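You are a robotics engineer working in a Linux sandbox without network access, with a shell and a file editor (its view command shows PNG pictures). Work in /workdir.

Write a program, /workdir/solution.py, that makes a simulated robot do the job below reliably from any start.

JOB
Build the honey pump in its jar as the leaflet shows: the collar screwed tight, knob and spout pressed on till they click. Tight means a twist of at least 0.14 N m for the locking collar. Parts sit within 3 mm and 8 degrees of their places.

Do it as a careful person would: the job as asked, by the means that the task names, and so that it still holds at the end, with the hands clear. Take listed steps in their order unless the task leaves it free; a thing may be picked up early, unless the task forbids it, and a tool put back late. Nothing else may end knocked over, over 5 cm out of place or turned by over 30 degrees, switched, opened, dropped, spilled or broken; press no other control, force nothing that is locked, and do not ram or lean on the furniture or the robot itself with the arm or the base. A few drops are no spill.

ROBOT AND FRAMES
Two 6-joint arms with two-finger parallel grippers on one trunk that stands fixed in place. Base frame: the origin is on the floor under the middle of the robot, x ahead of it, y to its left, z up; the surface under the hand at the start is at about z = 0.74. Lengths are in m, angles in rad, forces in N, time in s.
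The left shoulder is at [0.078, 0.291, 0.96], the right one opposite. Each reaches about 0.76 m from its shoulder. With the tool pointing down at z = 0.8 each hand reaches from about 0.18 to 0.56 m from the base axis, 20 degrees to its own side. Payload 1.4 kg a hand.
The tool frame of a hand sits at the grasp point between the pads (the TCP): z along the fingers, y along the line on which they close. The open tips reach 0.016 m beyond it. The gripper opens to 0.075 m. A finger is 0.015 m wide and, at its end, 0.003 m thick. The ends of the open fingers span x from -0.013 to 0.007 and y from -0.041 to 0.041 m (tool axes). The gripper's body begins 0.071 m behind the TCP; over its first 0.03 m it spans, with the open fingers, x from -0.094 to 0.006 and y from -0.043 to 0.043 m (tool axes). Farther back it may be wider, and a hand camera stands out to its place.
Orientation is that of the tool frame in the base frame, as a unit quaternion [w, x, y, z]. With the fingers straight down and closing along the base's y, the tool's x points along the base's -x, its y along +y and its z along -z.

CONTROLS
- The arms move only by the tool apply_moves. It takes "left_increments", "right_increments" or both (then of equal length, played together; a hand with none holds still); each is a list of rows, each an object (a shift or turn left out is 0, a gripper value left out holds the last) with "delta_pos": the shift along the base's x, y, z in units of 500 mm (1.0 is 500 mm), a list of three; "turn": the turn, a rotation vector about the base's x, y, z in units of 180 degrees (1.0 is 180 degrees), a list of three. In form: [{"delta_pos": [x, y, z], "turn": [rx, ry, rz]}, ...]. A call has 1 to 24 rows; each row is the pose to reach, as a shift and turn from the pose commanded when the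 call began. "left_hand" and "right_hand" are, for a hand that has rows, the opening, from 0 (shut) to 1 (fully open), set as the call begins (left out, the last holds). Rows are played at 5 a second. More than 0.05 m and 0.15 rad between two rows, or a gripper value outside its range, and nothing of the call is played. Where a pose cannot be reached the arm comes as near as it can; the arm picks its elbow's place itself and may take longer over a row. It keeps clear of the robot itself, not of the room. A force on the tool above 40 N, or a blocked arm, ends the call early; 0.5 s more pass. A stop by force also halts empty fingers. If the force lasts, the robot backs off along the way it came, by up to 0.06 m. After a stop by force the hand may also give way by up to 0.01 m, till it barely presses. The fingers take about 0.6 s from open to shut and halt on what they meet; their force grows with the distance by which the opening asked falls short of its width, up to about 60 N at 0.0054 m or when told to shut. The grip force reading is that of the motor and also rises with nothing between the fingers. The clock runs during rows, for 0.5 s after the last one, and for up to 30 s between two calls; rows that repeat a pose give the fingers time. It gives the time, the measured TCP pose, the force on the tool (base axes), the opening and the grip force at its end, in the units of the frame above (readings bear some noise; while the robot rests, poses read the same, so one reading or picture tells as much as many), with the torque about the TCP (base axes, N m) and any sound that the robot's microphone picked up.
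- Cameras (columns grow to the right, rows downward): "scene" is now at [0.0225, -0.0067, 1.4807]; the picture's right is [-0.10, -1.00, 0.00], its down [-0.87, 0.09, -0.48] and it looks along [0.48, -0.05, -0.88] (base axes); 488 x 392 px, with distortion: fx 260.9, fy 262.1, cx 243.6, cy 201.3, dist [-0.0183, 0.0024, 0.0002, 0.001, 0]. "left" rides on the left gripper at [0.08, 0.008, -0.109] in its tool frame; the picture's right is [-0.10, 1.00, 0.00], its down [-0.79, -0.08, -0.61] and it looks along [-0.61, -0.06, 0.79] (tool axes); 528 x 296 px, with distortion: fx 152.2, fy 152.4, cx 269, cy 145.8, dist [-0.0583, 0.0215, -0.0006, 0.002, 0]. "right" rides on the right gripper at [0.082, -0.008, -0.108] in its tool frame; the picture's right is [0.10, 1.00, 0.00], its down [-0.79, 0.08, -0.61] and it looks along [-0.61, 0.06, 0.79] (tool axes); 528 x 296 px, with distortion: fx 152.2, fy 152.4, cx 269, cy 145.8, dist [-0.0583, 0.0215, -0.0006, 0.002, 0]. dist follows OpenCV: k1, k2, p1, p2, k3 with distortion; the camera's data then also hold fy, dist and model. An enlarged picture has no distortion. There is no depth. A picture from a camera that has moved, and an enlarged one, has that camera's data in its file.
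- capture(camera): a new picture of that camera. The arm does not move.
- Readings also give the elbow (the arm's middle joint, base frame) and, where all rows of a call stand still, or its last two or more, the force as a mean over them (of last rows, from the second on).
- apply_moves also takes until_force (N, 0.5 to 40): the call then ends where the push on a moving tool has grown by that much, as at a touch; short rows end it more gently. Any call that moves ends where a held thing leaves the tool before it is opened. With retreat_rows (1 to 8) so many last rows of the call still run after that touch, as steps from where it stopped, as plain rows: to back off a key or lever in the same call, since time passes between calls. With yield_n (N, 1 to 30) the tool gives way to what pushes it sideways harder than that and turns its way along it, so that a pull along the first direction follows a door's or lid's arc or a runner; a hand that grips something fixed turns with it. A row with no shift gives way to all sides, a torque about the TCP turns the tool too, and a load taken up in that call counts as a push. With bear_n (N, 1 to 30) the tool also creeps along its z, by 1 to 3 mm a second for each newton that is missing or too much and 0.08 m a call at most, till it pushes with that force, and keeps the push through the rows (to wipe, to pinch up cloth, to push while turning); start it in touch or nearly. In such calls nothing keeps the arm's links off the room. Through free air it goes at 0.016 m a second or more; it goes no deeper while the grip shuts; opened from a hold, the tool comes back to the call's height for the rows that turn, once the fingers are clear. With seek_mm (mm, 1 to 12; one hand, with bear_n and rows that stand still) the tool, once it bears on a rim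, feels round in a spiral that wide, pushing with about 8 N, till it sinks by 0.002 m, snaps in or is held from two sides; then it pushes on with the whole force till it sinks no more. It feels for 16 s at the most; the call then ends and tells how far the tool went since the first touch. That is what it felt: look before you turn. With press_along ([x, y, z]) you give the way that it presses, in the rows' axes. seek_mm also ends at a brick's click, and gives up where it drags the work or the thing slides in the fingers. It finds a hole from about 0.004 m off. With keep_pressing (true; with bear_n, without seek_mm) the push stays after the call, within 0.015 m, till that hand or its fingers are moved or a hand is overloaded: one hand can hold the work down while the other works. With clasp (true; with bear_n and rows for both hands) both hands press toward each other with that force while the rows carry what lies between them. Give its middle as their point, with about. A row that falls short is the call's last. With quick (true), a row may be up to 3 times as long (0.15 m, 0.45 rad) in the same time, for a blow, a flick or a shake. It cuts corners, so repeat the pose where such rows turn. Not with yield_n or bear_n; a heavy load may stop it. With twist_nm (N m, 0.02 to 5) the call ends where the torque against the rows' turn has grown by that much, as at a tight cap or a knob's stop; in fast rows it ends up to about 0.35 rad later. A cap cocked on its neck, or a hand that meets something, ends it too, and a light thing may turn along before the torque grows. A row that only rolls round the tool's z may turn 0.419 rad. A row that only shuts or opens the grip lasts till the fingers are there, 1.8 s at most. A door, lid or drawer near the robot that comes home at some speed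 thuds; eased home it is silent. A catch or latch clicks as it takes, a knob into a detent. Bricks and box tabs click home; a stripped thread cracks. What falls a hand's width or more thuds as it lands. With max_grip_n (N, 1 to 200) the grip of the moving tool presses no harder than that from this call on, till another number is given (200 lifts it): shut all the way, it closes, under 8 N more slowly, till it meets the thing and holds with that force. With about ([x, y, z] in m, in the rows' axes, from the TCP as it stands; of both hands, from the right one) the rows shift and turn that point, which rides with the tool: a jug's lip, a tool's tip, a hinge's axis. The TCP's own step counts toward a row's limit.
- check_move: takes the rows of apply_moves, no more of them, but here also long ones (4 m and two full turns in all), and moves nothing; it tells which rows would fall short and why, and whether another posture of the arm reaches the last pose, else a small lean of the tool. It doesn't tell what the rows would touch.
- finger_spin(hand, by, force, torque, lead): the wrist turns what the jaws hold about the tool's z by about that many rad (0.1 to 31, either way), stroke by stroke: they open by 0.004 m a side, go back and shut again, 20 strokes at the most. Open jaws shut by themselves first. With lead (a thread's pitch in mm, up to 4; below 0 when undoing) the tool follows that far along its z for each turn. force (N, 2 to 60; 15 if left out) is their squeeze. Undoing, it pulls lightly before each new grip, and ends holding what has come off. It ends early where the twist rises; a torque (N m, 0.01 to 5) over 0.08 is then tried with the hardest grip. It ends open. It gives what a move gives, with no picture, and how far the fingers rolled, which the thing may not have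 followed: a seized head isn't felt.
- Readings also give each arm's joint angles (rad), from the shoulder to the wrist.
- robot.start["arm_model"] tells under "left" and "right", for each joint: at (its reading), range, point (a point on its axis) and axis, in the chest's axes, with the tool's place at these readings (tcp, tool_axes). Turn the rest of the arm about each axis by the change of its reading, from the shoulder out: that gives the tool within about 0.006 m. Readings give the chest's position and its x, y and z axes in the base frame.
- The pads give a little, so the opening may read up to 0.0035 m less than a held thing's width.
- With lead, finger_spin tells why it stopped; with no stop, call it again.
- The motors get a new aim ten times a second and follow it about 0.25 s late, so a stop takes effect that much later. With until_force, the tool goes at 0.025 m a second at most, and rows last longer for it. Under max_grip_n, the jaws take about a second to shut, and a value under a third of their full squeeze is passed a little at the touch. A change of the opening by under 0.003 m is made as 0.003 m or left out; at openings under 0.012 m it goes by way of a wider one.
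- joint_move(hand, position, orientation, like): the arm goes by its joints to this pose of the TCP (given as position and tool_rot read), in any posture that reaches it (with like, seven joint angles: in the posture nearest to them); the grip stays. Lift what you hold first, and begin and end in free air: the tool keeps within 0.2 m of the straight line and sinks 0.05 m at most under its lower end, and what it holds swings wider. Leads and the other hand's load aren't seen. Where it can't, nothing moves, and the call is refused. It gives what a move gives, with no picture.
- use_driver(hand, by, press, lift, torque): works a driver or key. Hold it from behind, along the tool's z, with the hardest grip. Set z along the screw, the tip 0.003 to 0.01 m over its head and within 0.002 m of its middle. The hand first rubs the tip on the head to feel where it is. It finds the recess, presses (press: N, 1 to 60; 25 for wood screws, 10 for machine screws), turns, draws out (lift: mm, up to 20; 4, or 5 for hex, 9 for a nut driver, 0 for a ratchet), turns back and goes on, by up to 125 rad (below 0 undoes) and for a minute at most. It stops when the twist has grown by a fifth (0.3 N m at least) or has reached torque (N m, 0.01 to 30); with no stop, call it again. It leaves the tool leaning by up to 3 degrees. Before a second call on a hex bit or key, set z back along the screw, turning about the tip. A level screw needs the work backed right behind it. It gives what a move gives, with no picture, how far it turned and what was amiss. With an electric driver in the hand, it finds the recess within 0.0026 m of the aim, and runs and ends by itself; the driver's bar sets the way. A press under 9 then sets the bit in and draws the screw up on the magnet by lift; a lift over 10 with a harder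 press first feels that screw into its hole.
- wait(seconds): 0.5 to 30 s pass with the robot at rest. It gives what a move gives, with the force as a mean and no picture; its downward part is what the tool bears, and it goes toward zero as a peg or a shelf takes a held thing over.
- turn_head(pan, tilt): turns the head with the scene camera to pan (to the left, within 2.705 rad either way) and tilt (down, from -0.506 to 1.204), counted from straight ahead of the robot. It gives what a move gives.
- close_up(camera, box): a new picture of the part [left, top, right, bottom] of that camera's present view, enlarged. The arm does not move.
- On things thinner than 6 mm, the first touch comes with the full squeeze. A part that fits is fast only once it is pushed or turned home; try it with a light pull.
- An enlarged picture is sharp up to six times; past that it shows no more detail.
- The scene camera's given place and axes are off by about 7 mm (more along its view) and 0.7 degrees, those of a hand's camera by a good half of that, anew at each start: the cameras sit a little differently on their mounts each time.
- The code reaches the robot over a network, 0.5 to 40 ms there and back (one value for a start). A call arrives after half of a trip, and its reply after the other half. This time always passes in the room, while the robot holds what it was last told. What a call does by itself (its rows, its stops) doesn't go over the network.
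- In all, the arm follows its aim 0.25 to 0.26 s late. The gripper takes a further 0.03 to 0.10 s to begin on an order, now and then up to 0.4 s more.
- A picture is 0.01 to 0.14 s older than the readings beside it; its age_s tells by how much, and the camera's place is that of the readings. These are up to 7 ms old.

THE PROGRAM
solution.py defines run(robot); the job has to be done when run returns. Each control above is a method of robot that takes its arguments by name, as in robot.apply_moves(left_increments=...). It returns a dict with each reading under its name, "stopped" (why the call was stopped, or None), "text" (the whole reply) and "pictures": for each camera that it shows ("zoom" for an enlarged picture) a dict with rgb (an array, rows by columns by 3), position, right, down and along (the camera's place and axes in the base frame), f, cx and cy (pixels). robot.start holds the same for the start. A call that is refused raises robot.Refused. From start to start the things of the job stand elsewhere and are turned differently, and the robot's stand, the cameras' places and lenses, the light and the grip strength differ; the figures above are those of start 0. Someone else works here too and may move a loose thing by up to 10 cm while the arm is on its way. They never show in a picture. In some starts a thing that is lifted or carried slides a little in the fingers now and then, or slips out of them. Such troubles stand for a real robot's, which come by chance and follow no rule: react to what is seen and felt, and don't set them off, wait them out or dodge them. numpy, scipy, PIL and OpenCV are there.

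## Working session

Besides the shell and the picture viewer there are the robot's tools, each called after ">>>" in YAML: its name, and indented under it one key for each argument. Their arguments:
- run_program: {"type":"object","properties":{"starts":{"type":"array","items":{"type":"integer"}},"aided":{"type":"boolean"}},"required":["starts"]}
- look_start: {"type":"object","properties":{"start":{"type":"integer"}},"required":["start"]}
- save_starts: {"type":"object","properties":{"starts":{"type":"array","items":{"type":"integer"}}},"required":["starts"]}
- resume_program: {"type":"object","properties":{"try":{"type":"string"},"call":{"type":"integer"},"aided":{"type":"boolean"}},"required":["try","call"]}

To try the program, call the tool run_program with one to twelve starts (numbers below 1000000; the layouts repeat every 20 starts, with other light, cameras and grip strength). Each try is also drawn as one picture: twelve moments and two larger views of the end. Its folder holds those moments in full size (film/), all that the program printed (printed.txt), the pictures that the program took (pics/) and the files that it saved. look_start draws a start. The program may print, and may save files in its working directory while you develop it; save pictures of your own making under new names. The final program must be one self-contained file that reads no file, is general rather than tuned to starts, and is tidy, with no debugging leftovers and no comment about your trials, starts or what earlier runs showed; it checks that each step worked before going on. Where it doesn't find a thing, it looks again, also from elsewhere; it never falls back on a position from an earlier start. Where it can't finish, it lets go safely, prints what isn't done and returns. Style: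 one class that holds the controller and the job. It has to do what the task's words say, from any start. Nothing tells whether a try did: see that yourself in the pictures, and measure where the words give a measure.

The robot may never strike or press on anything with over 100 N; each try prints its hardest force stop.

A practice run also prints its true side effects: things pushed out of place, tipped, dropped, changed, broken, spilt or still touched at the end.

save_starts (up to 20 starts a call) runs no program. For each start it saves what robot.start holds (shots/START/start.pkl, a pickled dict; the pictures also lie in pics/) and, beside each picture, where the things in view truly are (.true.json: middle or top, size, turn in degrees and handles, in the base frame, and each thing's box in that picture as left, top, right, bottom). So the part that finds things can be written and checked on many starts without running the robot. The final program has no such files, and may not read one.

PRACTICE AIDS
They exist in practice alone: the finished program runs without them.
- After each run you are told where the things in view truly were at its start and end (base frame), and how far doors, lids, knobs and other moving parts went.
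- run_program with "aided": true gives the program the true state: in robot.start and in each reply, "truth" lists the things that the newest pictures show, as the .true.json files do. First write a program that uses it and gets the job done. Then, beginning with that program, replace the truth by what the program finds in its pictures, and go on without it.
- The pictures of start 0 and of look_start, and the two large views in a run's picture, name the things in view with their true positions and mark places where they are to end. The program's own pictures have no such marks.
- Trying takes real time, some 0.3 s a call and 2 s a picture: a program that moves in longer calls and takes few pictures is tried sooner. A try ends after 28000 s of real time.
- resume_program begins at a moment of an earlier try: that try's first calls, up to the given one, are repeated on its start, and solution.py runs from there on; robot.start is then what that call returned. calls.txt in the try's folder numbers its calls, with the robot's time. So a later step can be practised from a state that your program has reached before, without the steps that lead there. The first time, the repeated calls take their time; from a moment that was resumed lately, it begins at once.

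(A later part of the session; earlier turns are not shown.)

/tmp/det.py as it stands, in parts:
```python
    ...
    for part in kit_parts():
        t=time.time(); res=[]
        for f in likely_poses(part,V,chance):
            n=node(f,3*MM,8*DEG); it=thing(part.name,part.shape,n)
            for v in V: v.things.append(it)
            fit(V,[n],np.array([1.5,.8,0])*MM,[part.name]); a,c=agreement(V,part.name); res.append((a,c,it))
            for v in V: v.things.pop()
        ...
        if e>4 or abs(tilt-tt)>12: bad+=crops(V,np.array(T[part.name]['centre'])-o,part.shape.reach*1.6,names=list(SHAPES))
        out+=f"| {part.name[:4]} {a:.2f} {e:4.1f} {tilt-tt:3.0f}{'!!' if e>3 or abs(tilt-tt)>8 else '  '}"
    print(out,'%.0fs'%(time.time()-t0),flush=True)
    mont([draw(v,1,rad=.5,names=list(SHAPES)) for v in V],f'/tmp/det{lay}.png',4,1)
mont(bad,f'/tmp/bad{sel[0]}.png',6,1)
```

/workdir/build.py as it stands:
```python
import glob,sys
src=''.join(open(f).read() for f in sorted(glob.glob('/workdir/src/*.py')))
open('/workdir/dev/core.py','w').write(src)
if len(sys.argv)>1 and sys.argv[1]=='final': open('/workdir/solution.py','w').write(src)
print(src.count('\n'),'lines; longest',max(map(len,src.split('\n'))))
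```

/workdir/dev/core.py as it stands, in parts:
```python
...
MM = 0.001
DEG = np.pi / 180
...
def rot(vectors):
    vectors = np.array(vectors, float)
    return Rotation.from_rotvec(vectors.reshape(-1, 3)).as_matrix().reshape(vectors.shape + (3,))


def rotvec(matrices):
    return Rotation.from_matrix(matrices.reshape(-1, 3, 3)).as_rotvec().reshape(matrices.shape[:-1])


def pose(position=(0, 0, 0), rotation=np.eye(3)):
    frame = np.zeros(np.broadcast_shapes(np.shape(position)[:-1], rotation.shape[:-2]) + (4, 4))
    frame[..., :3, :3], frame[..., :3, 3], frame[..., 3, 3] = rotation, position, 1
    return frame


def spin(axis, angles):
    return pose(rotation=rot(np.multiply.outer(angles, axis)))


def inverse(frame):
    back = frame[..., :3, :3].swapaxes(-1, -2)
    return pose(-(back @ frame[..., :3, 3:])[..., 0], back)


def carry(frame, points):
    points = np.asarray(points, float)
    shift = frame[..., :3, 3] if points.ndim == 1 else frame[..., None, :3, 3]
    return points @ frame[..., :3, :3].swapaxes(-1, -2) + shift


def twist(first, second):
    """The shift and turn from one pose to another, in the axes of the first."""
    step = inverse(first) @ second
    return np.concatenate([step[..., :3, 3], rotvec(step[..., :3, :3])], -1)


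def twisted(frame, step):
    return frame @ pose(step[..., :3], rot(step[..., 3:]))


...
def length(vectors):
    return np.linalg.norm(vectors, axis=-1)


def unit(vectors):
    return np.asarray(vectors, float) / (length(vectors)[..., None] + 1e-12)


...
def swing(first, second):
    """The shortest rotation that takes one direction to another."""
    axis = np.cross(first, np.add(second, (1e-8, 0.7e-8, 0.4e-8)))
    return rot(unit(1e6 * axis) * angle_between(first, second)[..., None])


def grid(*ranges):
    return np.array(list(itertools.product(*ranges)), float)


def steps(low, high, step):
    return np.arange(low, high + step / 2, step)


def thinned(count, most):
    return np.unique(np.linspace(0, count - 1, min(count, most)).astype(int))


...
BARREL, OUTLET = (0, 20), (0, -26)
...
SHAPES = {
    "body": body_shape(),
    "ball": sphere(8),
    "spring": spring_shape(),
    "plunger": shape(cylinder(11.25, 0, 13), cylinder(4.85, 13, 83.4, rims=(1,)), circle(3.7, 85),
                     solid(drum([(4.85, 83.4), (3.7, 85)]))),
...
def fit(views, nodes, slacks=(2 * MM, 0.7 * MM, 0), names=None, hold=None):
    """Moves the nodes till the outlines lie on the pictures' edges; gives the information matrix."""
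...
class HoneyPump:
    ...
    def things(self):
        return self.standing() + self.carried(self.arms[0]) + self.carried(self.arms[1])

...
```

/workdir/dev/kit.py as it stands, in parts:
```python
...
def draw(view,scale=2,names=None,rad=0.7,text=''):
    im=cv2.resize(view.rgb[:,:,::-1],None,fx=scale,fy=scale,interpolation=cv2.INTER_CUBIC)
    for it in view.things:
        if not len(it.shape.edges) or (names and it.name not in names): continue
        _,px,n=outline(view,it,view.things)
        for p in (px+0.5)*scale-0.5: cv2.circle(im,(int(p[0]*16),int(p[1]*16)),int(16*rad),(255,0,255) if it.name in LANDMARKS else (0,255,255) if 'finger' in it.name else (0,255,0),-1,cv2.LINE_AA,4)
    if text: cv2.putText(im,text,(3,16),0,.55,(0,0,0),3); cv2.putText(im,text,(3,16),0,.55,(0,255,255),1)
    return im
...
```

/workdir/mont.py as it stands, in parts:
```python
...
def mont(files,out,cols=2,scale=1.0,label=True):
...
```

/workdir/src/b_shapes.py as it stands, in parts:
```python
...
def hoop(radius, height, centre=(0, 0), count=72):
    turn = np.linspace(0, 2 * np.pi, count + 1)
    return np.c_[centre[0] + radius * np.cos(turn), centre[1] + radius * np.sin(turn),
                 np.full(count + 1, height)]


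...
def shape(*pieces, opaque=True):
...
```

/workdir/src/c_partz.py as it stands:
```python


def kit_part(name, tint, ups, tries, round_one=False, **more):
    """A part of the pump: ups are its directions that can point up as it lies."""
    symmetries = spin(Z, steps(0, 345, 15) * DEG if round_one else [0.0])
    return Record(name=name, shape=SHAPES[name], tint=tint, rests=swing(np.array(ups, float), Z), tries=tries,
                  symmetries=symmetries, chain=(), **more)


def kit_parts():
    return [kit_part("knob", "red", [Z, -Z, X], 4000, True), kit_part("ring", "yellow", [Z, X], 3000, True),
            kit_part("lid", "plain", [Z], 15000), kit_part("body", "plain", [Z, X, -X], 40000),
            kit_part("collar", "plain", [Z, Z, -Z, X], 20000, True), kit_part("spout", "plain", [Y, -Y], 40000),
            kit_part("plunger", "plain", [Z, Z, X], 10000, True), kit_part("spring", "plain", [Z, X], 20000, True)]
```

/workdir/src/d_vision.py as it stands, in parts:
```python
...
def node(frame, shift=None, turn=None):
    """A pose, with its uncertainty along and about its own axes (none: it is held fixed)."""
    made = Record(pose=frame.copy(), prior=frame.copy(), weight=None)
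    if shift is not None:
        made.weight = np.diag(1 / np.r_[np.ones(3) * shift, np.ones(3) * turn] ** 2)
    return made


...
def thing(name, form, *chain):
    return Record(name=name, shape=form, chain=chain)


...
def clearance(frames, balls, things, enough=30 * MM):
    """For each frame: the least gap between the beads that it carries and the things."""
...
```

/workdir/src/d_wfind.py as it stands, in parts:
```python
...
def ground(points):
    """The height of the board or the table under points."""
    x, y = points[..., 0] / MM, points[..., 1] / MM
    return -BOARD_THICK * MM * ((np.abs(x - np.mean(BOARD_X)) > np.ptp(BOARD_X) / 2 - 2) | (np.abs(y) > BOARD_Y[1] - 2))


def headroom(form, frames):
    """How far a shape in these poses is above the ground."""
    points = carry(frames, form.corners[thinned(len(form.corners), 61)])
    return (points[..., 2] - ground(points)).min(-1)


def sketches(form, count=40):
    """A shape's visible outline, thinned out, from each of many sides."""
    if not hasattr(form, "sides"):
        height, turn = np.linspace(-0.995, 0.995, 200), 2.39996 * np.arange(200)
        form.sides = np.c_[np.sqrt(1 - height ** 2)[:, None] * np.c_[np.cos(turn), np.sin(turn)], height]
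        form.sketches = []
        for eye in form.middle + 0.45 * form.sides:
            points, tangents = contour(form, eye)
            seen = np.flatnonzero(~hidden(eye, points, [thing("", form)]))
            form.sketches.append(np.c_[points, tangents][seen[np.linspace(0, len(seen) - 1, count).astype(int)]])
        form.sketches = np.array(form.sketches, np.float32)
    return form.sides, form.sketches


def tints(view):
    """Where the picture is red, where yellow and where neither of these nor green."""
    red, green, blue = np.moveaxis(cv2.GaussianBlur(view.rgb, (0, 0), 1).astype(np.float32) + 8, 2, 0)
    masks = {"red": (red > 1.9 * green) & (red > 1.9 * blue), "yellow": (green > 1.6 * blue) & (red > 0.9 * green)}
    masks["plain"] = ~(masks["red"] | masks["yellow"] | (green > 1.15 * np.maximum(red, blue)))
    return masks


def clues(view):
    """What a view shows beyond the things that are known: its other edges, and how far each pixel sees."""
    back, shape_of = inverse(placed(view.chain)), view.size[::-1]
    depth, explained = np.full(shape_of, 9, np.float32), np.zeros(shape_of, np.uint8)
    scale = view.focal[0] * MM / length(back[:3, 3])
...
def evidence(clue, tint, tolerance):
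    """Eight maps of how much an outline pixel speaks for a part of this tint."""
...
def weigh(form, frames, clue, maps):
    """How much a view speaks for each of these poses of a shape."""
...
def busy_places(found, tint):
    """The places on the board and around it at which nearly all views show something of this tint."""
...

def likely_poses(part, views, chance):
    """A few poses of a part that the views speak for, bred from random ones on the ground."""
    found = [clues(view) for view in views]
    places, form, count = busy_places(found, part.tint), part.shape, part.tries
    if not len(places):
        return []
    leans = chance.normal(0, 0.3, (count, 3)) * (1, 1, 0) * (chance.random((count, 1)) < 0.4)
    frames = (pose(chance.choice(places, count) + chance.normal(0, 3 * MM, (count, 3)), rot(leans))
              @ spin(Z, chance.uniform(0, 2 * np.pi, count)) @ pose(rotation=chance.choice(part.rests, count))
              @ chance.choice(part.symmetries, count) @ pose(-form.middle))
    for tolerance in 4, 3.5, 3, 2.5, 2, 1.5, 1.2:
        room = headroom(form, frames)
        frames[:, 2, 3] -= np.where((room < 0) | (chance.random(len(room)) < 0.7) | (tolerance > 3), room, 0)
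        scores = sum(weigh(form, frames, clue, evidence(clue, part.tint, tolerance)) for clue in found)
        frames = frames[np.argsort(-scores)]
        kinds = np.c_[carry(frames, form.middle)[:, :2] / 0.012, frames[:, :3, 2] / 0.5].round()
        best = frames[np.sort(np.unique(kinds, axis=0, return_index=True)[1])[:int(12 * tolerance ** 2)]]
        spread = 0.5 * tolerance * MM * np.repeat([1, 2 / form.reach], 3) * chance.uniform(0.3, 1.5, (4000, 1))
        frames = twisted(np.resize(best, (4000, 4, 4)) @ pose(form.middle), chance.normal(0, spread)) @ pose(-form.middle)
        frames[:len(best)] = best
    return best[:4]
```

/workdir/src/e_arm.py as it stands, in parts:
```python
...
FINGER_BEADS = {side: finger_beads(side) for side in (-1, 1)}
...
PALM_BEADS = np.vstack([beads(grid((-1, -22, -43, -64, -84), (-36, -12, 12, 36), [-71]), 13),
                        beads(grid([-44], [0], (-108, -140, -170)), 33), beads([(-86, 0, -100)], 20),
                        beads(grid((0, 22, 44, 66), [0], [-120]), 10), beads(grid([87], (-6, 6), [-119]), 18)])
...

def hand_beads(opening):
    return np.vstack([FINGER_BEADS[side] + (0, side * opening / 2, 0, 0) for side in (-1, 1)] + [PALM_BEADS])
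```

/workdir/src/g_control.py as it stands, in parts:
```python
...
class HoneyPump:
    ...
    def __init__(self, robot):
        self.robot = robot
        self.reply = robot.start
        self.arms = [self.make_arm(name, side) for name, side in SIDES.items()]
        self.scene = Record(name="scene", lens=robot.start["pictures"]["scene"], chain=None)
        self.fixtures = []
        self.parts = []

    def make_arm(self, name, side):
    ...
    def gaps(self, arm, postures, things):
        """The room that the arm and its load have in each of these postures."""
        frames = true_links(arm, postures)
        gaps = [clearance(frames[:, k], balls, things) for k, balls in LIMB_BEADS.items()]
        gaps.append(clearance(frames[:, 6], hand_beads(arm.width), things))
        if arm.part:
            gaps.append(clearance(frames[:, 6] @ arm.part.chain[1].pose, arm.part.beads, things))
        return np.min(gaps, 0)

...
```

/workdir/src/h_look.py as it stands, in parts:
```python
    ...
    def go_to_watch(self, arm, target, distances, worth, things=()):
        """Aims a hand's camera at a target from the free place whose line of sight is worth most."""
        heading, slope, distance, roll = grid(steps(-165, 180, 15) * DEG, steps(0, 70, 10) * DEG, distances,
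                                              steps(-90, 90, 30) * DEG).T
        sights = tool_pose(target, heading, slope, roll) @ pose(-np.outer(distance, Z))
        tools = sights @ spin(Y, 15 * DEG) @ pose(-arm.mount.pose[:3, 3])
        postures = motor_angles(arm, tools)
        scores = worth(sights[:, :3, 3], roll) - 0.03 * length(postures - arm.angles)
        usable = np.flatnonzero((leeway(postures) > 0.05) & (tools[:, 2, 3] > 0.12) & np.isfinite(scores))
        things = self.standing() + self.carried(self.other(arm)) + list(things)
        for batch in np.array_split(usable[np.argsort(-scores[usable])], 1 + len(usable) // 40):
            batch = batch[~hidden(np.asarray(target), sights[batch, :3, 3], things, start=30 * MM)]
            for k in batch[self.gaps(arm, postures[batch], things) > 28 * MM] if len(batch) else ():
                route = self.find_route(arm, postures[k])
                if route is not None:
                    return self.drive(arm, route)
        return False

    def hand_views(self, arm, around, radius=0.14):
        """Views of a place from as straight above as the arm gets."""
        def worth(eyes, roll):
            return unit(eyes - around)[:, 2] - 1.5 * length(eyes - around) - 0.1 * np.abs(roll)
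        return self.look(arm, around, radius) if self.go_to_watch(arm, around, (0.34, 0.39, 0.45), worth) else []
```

View /tmp/o.png

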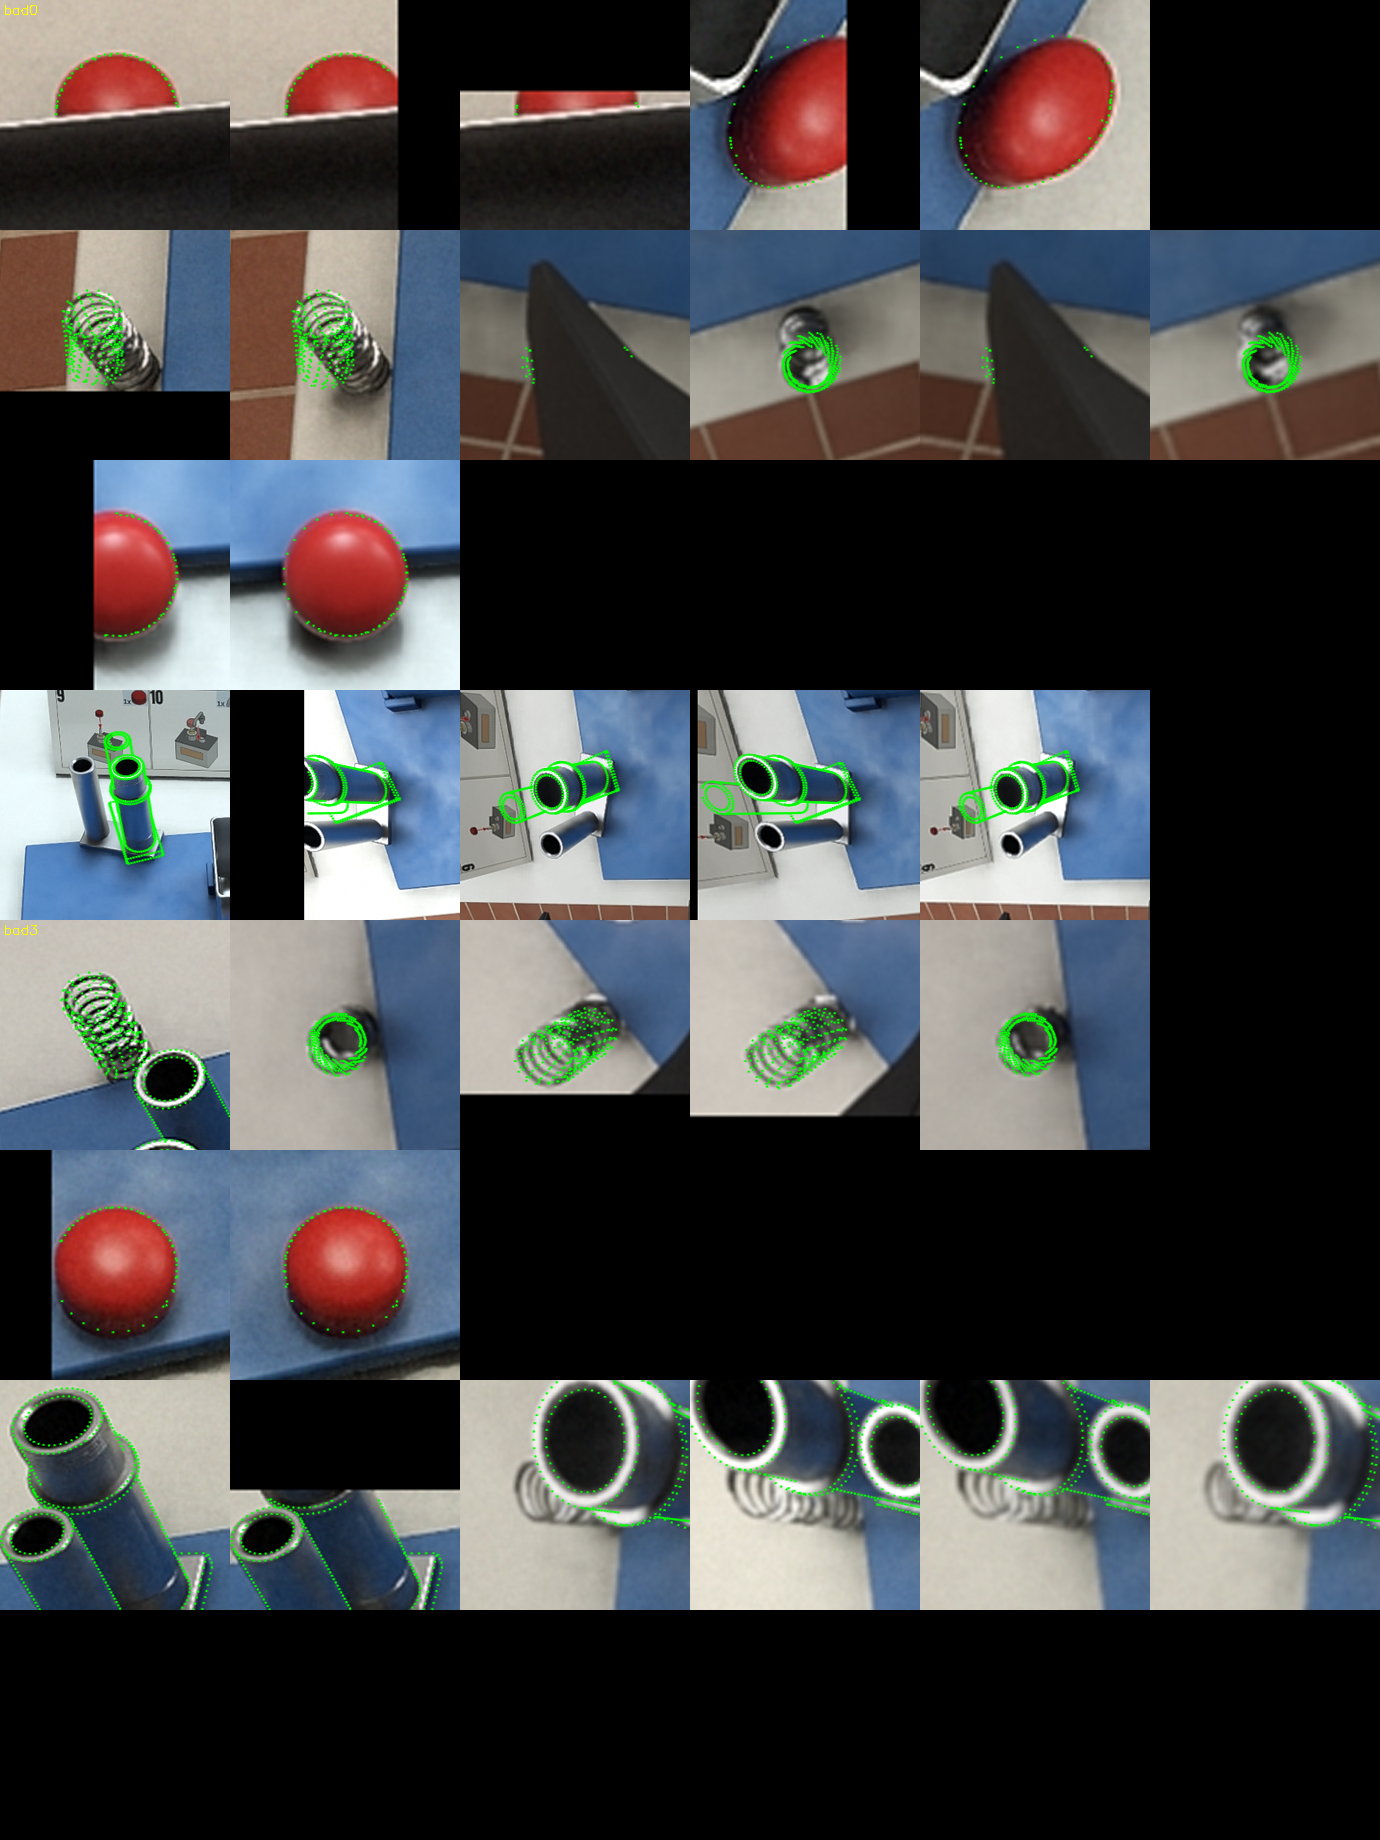

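```bash
cd /workdir && python3 - <<'E'
s=open('src/d_wfind.py').read()
a=s.index("def headroom("); b=s.index("def sketches(")
s=s[:a]+'''def headroom(form, frames):
    """How far a shape in these poses is above the board, and how far above the table beside it."""
    points = np.vstack([form.edges[form.edges[:, 6] == 0, :3], form.corners])
    points = carry(frames.astype(np.float32), points[thinned(len(points), 173)]).astype(np.float32)
    floor = ground(points)
    return np.array([np.where(side, points[..., 2] - floor, 1).min(-1) for side in (floor == 0, floor < 0)])


def leveller(part, frames):
    """The turns that bring a part from these poses to the nearest way in which it lies on a flat top."""
    ups = np.unique(part.symmetries[:, None, :3, :3] @ part.ups.T, axis=0).swapaxes(2, 3).reshape(-1, 3)
    up = frames[..., 2, :3]
    nearest = ups[(up @ ups.T).argmax(-1)]
    if len(part.symmetries) > 1:
        nearest = nearest * Z + unit(up * (1, 1, 0)) * length(nearest[..., :2])[..., None]
    return pose(part.shape.middle, swing(up, nearest)).swapaxes(-1, -1) @ pose(-part.shape.middle)


def steadiness(part, frames):
    """1 for poses in which a part lies flat or leans across the board's edge, 0 for those in which it can't rest."""
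    room = np.abs(headroom(part.shape, frames))
    lean = length(rotvec(leveller(part, frames)[..., :3, :3]))
    return 1 / (1 + np.minimum(room.max(0) / (3 * MM), lean / (5 * DEG) + room.min(0) / (3 * MM)) ** 2)


def lay_flat(part, frames):
    frames = frames @ inverse(leveller(part, frames))
    frames[..., 2, 3] -= headroom(part.shape, frames).min(0)
    return frames


'''+s[b:]
s=s.replace("""    ups = np.unique(part.symmetries[:, None, :3, :3] @ part.ups.T, axis=0).swapaxes(2, 3).reshape(-1, 3)
    up = frames[..., 2, :3]
    nearest = ups[(up @ ups.T).argmax(-1)]
    if len(part.symmetries) > 1:
        nearest = nearest * Z + unit(up * (1, 1, 0)) * length(nearest[..., :2])[..., None]
    return pose(part.shape.middle, swing(up, nearest)).swapaxes(-1, -1) @ pose(-part.shape.middle)
""","""    up = frames[..., 2, :3]
    if part.round:
        nearest = part.ups[np.abs(np.arccos(up[..., 2:].clip(-1, 1)) - np.arccos(part.ups[:, 2])).argmin(-1)]
        nearest = nearest * Z + unit(up * (1, 1, 0)) * nearest[..., :1]
    else:
        nearest = part.ups[(up @ part.ups.T).argmax(-1)]
    return pose(part.shape.middle, swing(up, nearest)) @ pose(-part.shape.middle)
""")
a=s.index("def likely_poses(")
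s=s[:a]+'''def likely_poses(part, found, chance):
    """A few poses of a part that the views speak for, bred from random ones on the ground."""
    places, form, count = busy_places(found, part.tint), part.shape, part.tries
    if not len(places):
        return []
    places = chance.choice(places, count) + chance.normal(0, 3 * MM, (count, 3))
    at_edge = np.ptp(ground(places[:, None] + hoop(form.reach, 0, count=8)), axis=1) > 0
    leans = chance.normal(0, 0.35, (count, 3)) * np.outer(chance.random(count) < 0.05 + 0.5 * at_edge, (1, 1, 0))
    frames = (pose(places, rot(leans)) @ spin(Z, chance.uniform(0, 2 * np.pi, count))
              @ pose(rotation=swing(chance.choice(part.ups, count), Z))
              @ chance.choice(part.symmetries, count) @ pose(-form.middle))
    frames[:, 2, 3] -= headroom(form, frames).min(0)
    for tolerance in 3 + form.reach / 0.025, 4, 3.2, 2.5, 2, 1.5, 1.2:
        scores = sum(weigh(form, frames, clue, evidence(clue, part.tint, tolerance)) for clue in found)
        order = np.argsort(-scores)[:2000]
        frames = frames[order]
        frames = frames[np.argsort(-scores[order] * (tolerance + steadiness(part, frames)))]
        kinds = np.c_[carry(frames, form.middle)[:, :2] / 0.01, frames[:, :3, 2] / 0.4, frames[:, :3, 1] / 0.4]
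        kinds = kinds[:, :5 if part.round else 8].round()
        best = frames[np.sort(np.unique(kinds, axis=0, return_index=True)[1])[:int(12 * tolerance ** 2)]]
        spread = 0.5 * tolerance * MM * np.array([1, 1, 1] + [2 / form.reach] * 2 + [(2 + 9 * part.round) / form.reach])
        changes = chance.normal(0, spread * chance.uniform(0.3, 1.5, (4000, 1)))
        frames = twisted(np.resize(best, (4000, 4, 4)) @ pose(form.middle), changes) @ pose(-form.middle)
        frames[:2000] = lay_flat(part, frames[:2000])
        frames[2000:3600, 2, 3] -= headroom(form, frames[2000:3600]).min(0)
        frames[-len(best):] = best
    return best[:4]


def fit_part(part, link, views, slacks=(1.5 * MM, 0.8 * MM, 0)):
    """Fits a loose part to the views; one that lies nearly flat is taken to lie flat."""
    def hold():
        flat = lay_flat(part, link.pose)
        if length(twist(flat, link.pose) / np.repeat([4 * MM, 0.2 * MM / part.shape.reach + 6 * DEG], 3)) < 1:
            link.pose = flat
    return fit(views, [link], slacks, [part.name], hold)


def find_part(part, views, chance):
    """The best fitting node for a part, and how much the views from two places speak for it."""
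    found, best = [clues(view) for view in views], (0.0, None)
    for frame in likely_poses(part, found, chance):
        link = node(frame, 3 * MM, 5 * DEG)
        with_part = [Record(**{**vars(view), "things": view.things + [thing(part.name, part.shape, link)]})
                     for view in views]
        fit_part(part, link, with_part)
        places = {}
        for clue in found:
            score = weigh(part.shape, link.pose[None], clue, evidence(clue, part.tint, 1.2))[0]
            places.setdefault(id(clue.view.chain[0]), []).append(score)
        scores = np.sort([max(each, key=abs) for each in places.values()])
        score = (scores.sum() - 0.5 * scores[-1]) * (0.6 + 0.4 * steadiness(part, link.pose))
        best = max(best, (score, link), key=lambda item: item[0])
    return best
'''
open('src/d_wfind.py','w').write(s)
s=open('src/c_partz.py').read()
s=s.replace("rests=swing(np.array(ups, float), Z), tries=tries,","ups=np.array(ups), tries=tries, round=round_one,")
s=s.replace('[Z, X], 3000','[Z, -Z, X], 3000').replace('"spring", "plain", [Z, X]','"spring", "plain", [Z, -Z, X]')
open('src/c_partz.py','w').write(s)
s=open('/tmp/det.py').read()
a=s.index("        t=time.time(); res=[]"); b=s.index("        for v in V: v.things.append(it)\n        F=")
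s=s[:a]+'''        a,n=find_part(part,V,chance)
        if n is None: out+=f'| {part.name[:4]} NONE '; continue
        it=thing(part.name,part.shape,n)
'''+s[b:]
s=s.replace("e>3 or abs(tilt-tt)>8","e>4 or abs(tilt-tt)>8").replace("    mont([draw(v,1,rad=.5,names=list(SHAPES)) for v in V],f'/tmp/det{lay}.png',4,1)\n","")
open('dev/det.py','w').write(s)
s=open('src/h_look.py').read()
s=s.replace("worth(sights[:, :3, 3], roll)","worth(sights)")
s=s.replace("""        def worth(eyes, roll):
            return unit(eyes - around)[:, 2] - 1.5 * length(eyes - around) - 0.1 * np.abs(roll)""","""        def worth(sights):
            return -sights[:, 2, 2] - 1.5 * length(sights[:, :3, 3] - around) + 0.5 * sights[:, 1, 1]""")
open('src/h_look.py','w').write(s)
E
python3 build.py; export OMP_NUM_THREADS=1; python3 dev/det.py 0 1 2 3 4 5 6 7 8 9 > /tmp/a.txt & python3 dev/det.py 10 11 12 13 14 15 16 17 18 19 >/tmp/b.txt; wait; cat /tmp/a.txt /tmp/b.txt
```

```text
1219 lines; longest 121
 0 | knob 0.49  5.8 179!!| ring 1.76  1.1   0  | lid 0.78  0.2   0  | body 0.76  1.1   0  | coll 0.56  1.7   0  | spou 0.31  3.5  -1  | plun 0.93  0.9   0  | spri 0.21  1.3   0   16s
 1 | knob 0.27  3.7  20!!| ring 1.68  1.4   0  | lid 0.90  0.2   0  | body 0.93  1.4   0  | coll 0.88  1.6   0  | spou 0.30  2.7  -1  | plun 0.86  1.0   0  | spri 0.51  0.5   0   15s
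 2 | knob 0.29  2.9   0  | ring 1.72  1.2   0  | lid 0.64  0.3   0  | body 0.70  1.0   0  | coll 0.18  1.0 180!!| spou 0.10  5.1  -0!!| plun 0.65  0.8   0  | spri 0.29  0.5  -0   16s
 3 | knob 1.33  1.1   0  | ring 0.72  1.2   0  | lid 0.92  0.4   0  | body 0.64  0.8   0  | coll 0.76  1.2   2  | spou 0.29  1.9  -3  | plun 0.72  1.1   0  | spri 0.36  4.2   8!! 16s
 4 | knob 0.39  4.5 180!!| ring 1.01  1.4   0  | lid 0.82  0.4   0  | body 0.90  1.8  -0  | coll 0.61  1.8  -1  | spou 0.36  1.5  -3  | plun 0.92  0.7   0  | spri 0.60  1.1   0   16s
 5 | knob 1.00  0.7   0  | ring 1.80  1.3   0  | lid 0.94  0.7   0  | body 0.66  0.3   0  | coll 0.89  1.2   2  | spou 0.33  3.7   0  | plun 0.70  0.7   0  | spri 0.32 240.6  49!! 15s
10 | knob 1.25  0.4   0  | ring 1.88  0.8   0  | lid 0.35  1.8  -6  | body 0.78  1.1   0  | coll 0.79  0.5   1  | spou 0.26  1.6  -3  | plun 0.94  1.1   0  | spri 0.32  0.7   0   16s
11 | knob 0.78  3.1  -4  | ring 1.95  1.0   0  | lid 0.89  0.3   0  | body 0.63  1.4   0  | coll 0.63  1.2   1  | spou 0.26  2.5  -4  | plun 1.00  0.6   0  | spri 0.29  1.8   0   15s
12 | knob 1.23  0.7   0  | ring 1.82  1.3   0  | lid 0.90  0.3   0  | body 0.64  1.5   0  | coll 0.48  0.7   2  | spou 0.33  2.5  -2  | plun 0.89  1.0   0  | spri 0.47  0.7   0   15s
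13 | knob 1.06  1.3  -1  | ring 0.87  1.6   4  | lid 1.05  0.3   0  | body 0.18  0.8   0  | coll 1.37  0.4   0  | spou 0.72  3.0  -1  | plun 0.93  0.8   0  | spri 0.55  0.5   0   16s
14 | knob 2.04  1.3  -0  | ring 1.85  0.9   0  | lid 0.98  0.6   0  | body 0.71  0.4   0  | coll 0.86  0.9  -0  | spou 0.16 407.1  26!!| plun 0.82  0.7   0  | spri 0.39  1.5   0   16s
15 | knob 1.19  0.5   0  | ring 1.00  1.0   4  | lid 0.62  0.7   0  | body 0.61  0.4   0  | coll 0.21  1.7  -1  | spou 0.02 289.4 -11!!| plun 0.51  0.6   0  | spri 0.19  2.1   0   16s
16 | knob 1.11  0.7   0  | ring 1.56  1.6  -0  | lid 1.00  0.3   0  | body 0.55  0.9   0  | coll 0.63 436.1  90!!| spou 0.34  4.3  10!!| plun 0.98  1.0   0  | spri 0.60  1.4  -0   16s
17 | knob 0.21 10.3  82!!| ring 1.62  0.7   0  | lid 1.02  0.5   0  | body 0.91  0.5   0  | coll 0.40  0.6   0  | spou 0.33  2.9   2  | plun 0.61  1.2   0  | spri 0.60  1.0   0   15s
18 | knob 1.03  6.2 -31!!| ring 1.60  1.2   0  | lid 0.93  0.7   0  | body 0.73  2.2  -1  | coll 1.03  0.7   0  | spou 0.36  3.6  -0  | plun 0.71  1.0   0  | spri 0.31  0.5   0   15s
19 | knob 1.19  1.3   0  | ring 0.40  0.9   0  | lid 0.73  0.5   0  | body 0.66  0.7   0  | coll 1.20  0.6   0  | spou 0.13  3.0   1  | plun 0.85  1.1   0  | spri 0.41  1.4   0   15sTraceback (most recent call last):
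  File "/workdir/dev/det.py", line 25, in <module>
    F=it.chain[0].pose; e=length(carry(F,part.shape.middle)+o-T[part.name]['centre'])/MM; tilt=angle_between(F[:3,2],Z)/DEG; tt=T[part.name].get('tilt',0)
                                                              ~^^^^^^^^^^^
KeyError: 'collar'
```

```bash
cd /workdir
cat > src/f_grips.py <<'E'


# ---------------------------------------------------------------- the parts and the ways to hold them

SPARE = 14 * MM
APPROACH = 45 * MM


def hand_room(tools, openings, things):
    """The least gap between a hand and things; the palm has to keep farther off than the fingers."""
    gaps = [clearance(tools @ pose(np.multiply.outer(side * openings / 2, Y)), FINGER_BEADS[side], things)
            for side in (-1, 1)]
    return np.min(gaps + [clearance(tools, PALM_BEADS, things) - 3 * MM], 0)


def grips(points, axes, width, depths=(4, 8, 12), cost=0.0):
    """Tool poses in a part's frame that close along the axes on the points (mm), with widths and costs."""
    seats = pose(np.array(points)[:, None] * MM, swing(Y, np.array(axes, float))).reshape(-1, 1, 1, 4, 4)
    tools = seats @ spin(Y, steps(0, 352, 7.5) * DEG)[:, None] @ pose(grid([2], [0], -np.array(depths)) * MM)
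    costs = np.resize(cost + (np.array(depths) / 15) ** 2, tools.size // 16)
    return tools.reshape(-1, 4, 4), np.full(len(costs), width * MM), costs


def kit_part(name, ups, tries, *ways, tint="plain", force=60, turns=True, flips=False):
    """A part of the pump. Ups are its directions that may point up as it lies; it may be alike when turned or flipped."""
    form = SHAPES[name.split()[-1]]
    symmetries = spin(Z, steps(0, 345, 15) * DEG if turns else [0.0])
    if flips:
        symmetries = np.vstack([symmetries, pose(2 * form.middle, rot(np.pi * X)) @ symmetries])
    tools, widths, costs = map(np.concatenate, zip(*ways))
    alone = [thing(name, form)]
    free = hand_room(tools, widths + 3 * MM, alone) > 1 * MM
    for back in 0, APPROACH / 3:
        free &= hand_room(tools @ pose(-back * Z), widths + SPARE, alone) > 2 * MM
    corners = form.corners[thinned(len(form.corners), 61)]
    return Record(name=name, shape=form, ups=np.array(ups), tries=tries, tint=tint, force=force, round=turns,
                  symmetries=symmetries, grips=Record(tools=tools[free], widths=widths[free], costs=costs[free]),
                  beads=np.c_[corners, np.zeros(len(corners))], chain=(), views=[], done=False)


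def kit_parts():
    """The parts in the leaflet's order."""
    around, upright = hoop(1, 0, count=24)[1:], hoop(1, 0, count=12)[1:, ::-1]
    return [
        kit_part("body", [Z, X, -X], 40000, grips([(*BARREL, 100)], around, 31.6, (2, 8)),
                 grips([(*OUTLET, 90)], around, 24.5, (2, 8), 0.4), turns=False),
        *[kit_part(name, [Z], 3000, grips([(0, 0, 0)], [Y], 16, (9, 11)), force=20)
          for name in ("first ball", "second ball")],
        kit_part("spring", [Z, -Z, X], 20000, grips(grid([0], [0], (13, 27.5, 42)), [Y], 22), force=15, flips=True),
        kit_part("plunger", [Z, Z, X], 10000, grips(grid([0], [0], (58, 72)), [Y], 9.7)),
        kit_part("lid", [Z], 15000, grips(grid([38.2], (-12, 0, 12), [19]), [X, -X], 9.5),
                 grips(grid([38.2], [0], (17, 22)), [Y, -Y], 48.8, cost=0.3), turns=False),
        kit_part("collar", [Z, Z, -Z, X], 20000, grips(grid([0], [0], (14, 19)), [Y], 42.3)),
        kit_part("ring", [Z, -Z, X], 3000, grips([(0, 0, 5.5)], [Y], 23.6, (8, 11, 13.5)), tint="yellow", force=25,
                 flips=True),
        kit_part("knob", [Z, -Z, X], 4000, grips(grid([0], [0], (6, 9)), [Y], 38, (8, 11, 13)), tint="red"),
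        kit_part("spout", [Y, -Y], 40000, grips([(0, 0, 7)], around, 25, (6, 11)),
                 grips([(-1, 0, 25), (-8, 0, 33)], [Y, -Y], 10.6, (6, 11)),
                 grips(grid((-28, -50), [0], [35.7]), upright, 10.6, (8, 12), 1.0), turns=False)]
E
rm src/c_partz.py
python3 - <<'E'
s=open('/workdir/src/e_arm.py').read()
s=s[:s.index("\n\ndef hand_beads(")]
open('/workdir/src/e_arm.py','w').write(s)
s=open('/workdir/src/g_control.py').read()
s=s.replace("gaps.append(clearance(frames[:, 6], hand_beads(arm.width), things))","gaps.append(hand_room(frames[:, 6], arm.width, things))")
s=s.replace("        self.parts = []\n","        self.parts = kit_parts()\n        self.kit = Record(**{part.name.replace(\" \", \"_\"): part for part in self.parts})\n        self.chance = np.random.default_rng(0)\n")
open('/workdir/src/g_control.py','w').write(s)
E
python3 build.py; python3 - <<'E'
import sys,time; sys.path.insert(0,'/workdir/dev')
t=time.time()
from kit import *
for p in kit_parts(): print(p.name,len(p.grips.tools),np.unique(p.grips.widths,return_counts=True))
print(time.time()-t)
E
```

```text
1262 lines; longest 122
body 1622 (array([0.0245, 0.0316]), array([907, 715]))
first ball 96 (array([0.016]), array([96]))
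second ball 96 (array([0.016]), array([96]))
spring 432 (array([0.022]), array([432]))
plunger 172 (array([0.0097]), array([172]))
lid 570 (array([0.0095, 0.0488]), array([334, 236]))
collar 288 (array([0.0423]), array([288]))
ring 144 (array([0.0236]), array([144]))
knob 288 (array([0.038]), array([288]))
spout 2887 (array([0.0106, 0.025 ]), array([1238, 1649]))
1.8593692779541016
```

```bash
cd /workdir && ls && ls src dev && wc -l src/*.py
```

```text
__pycache__
build.py
dev
kin0.py
mont.py
old
pics
runs
shots
solution.py
src
start0
tab.py
dev:
__pycache__
core.py
det.py
geo0.py
kit.py
models0.py
rb.py
shapefit.py
show.py
survey_run.py
t1.py
t2.py
t3.py
t4.py
t5.py
t6.py
t7.py
t8.py

src:
a_head.py
b_shapes.py
c_parts.py
d_vision.py
d_wfind.py
e_arm.py
f_grips.py
g_control.py
h_look.py
   95 src/a_head.py
   92 src/b_shapes.py
   76 src/c_parts.py
  304 src/d_vision.py
  181 src/d_wfind.py
  166 src/e_arm.py
   59 src/f_grips.py
  186 src/g_control.py
  103 src/h_look.py
 1262 total
```

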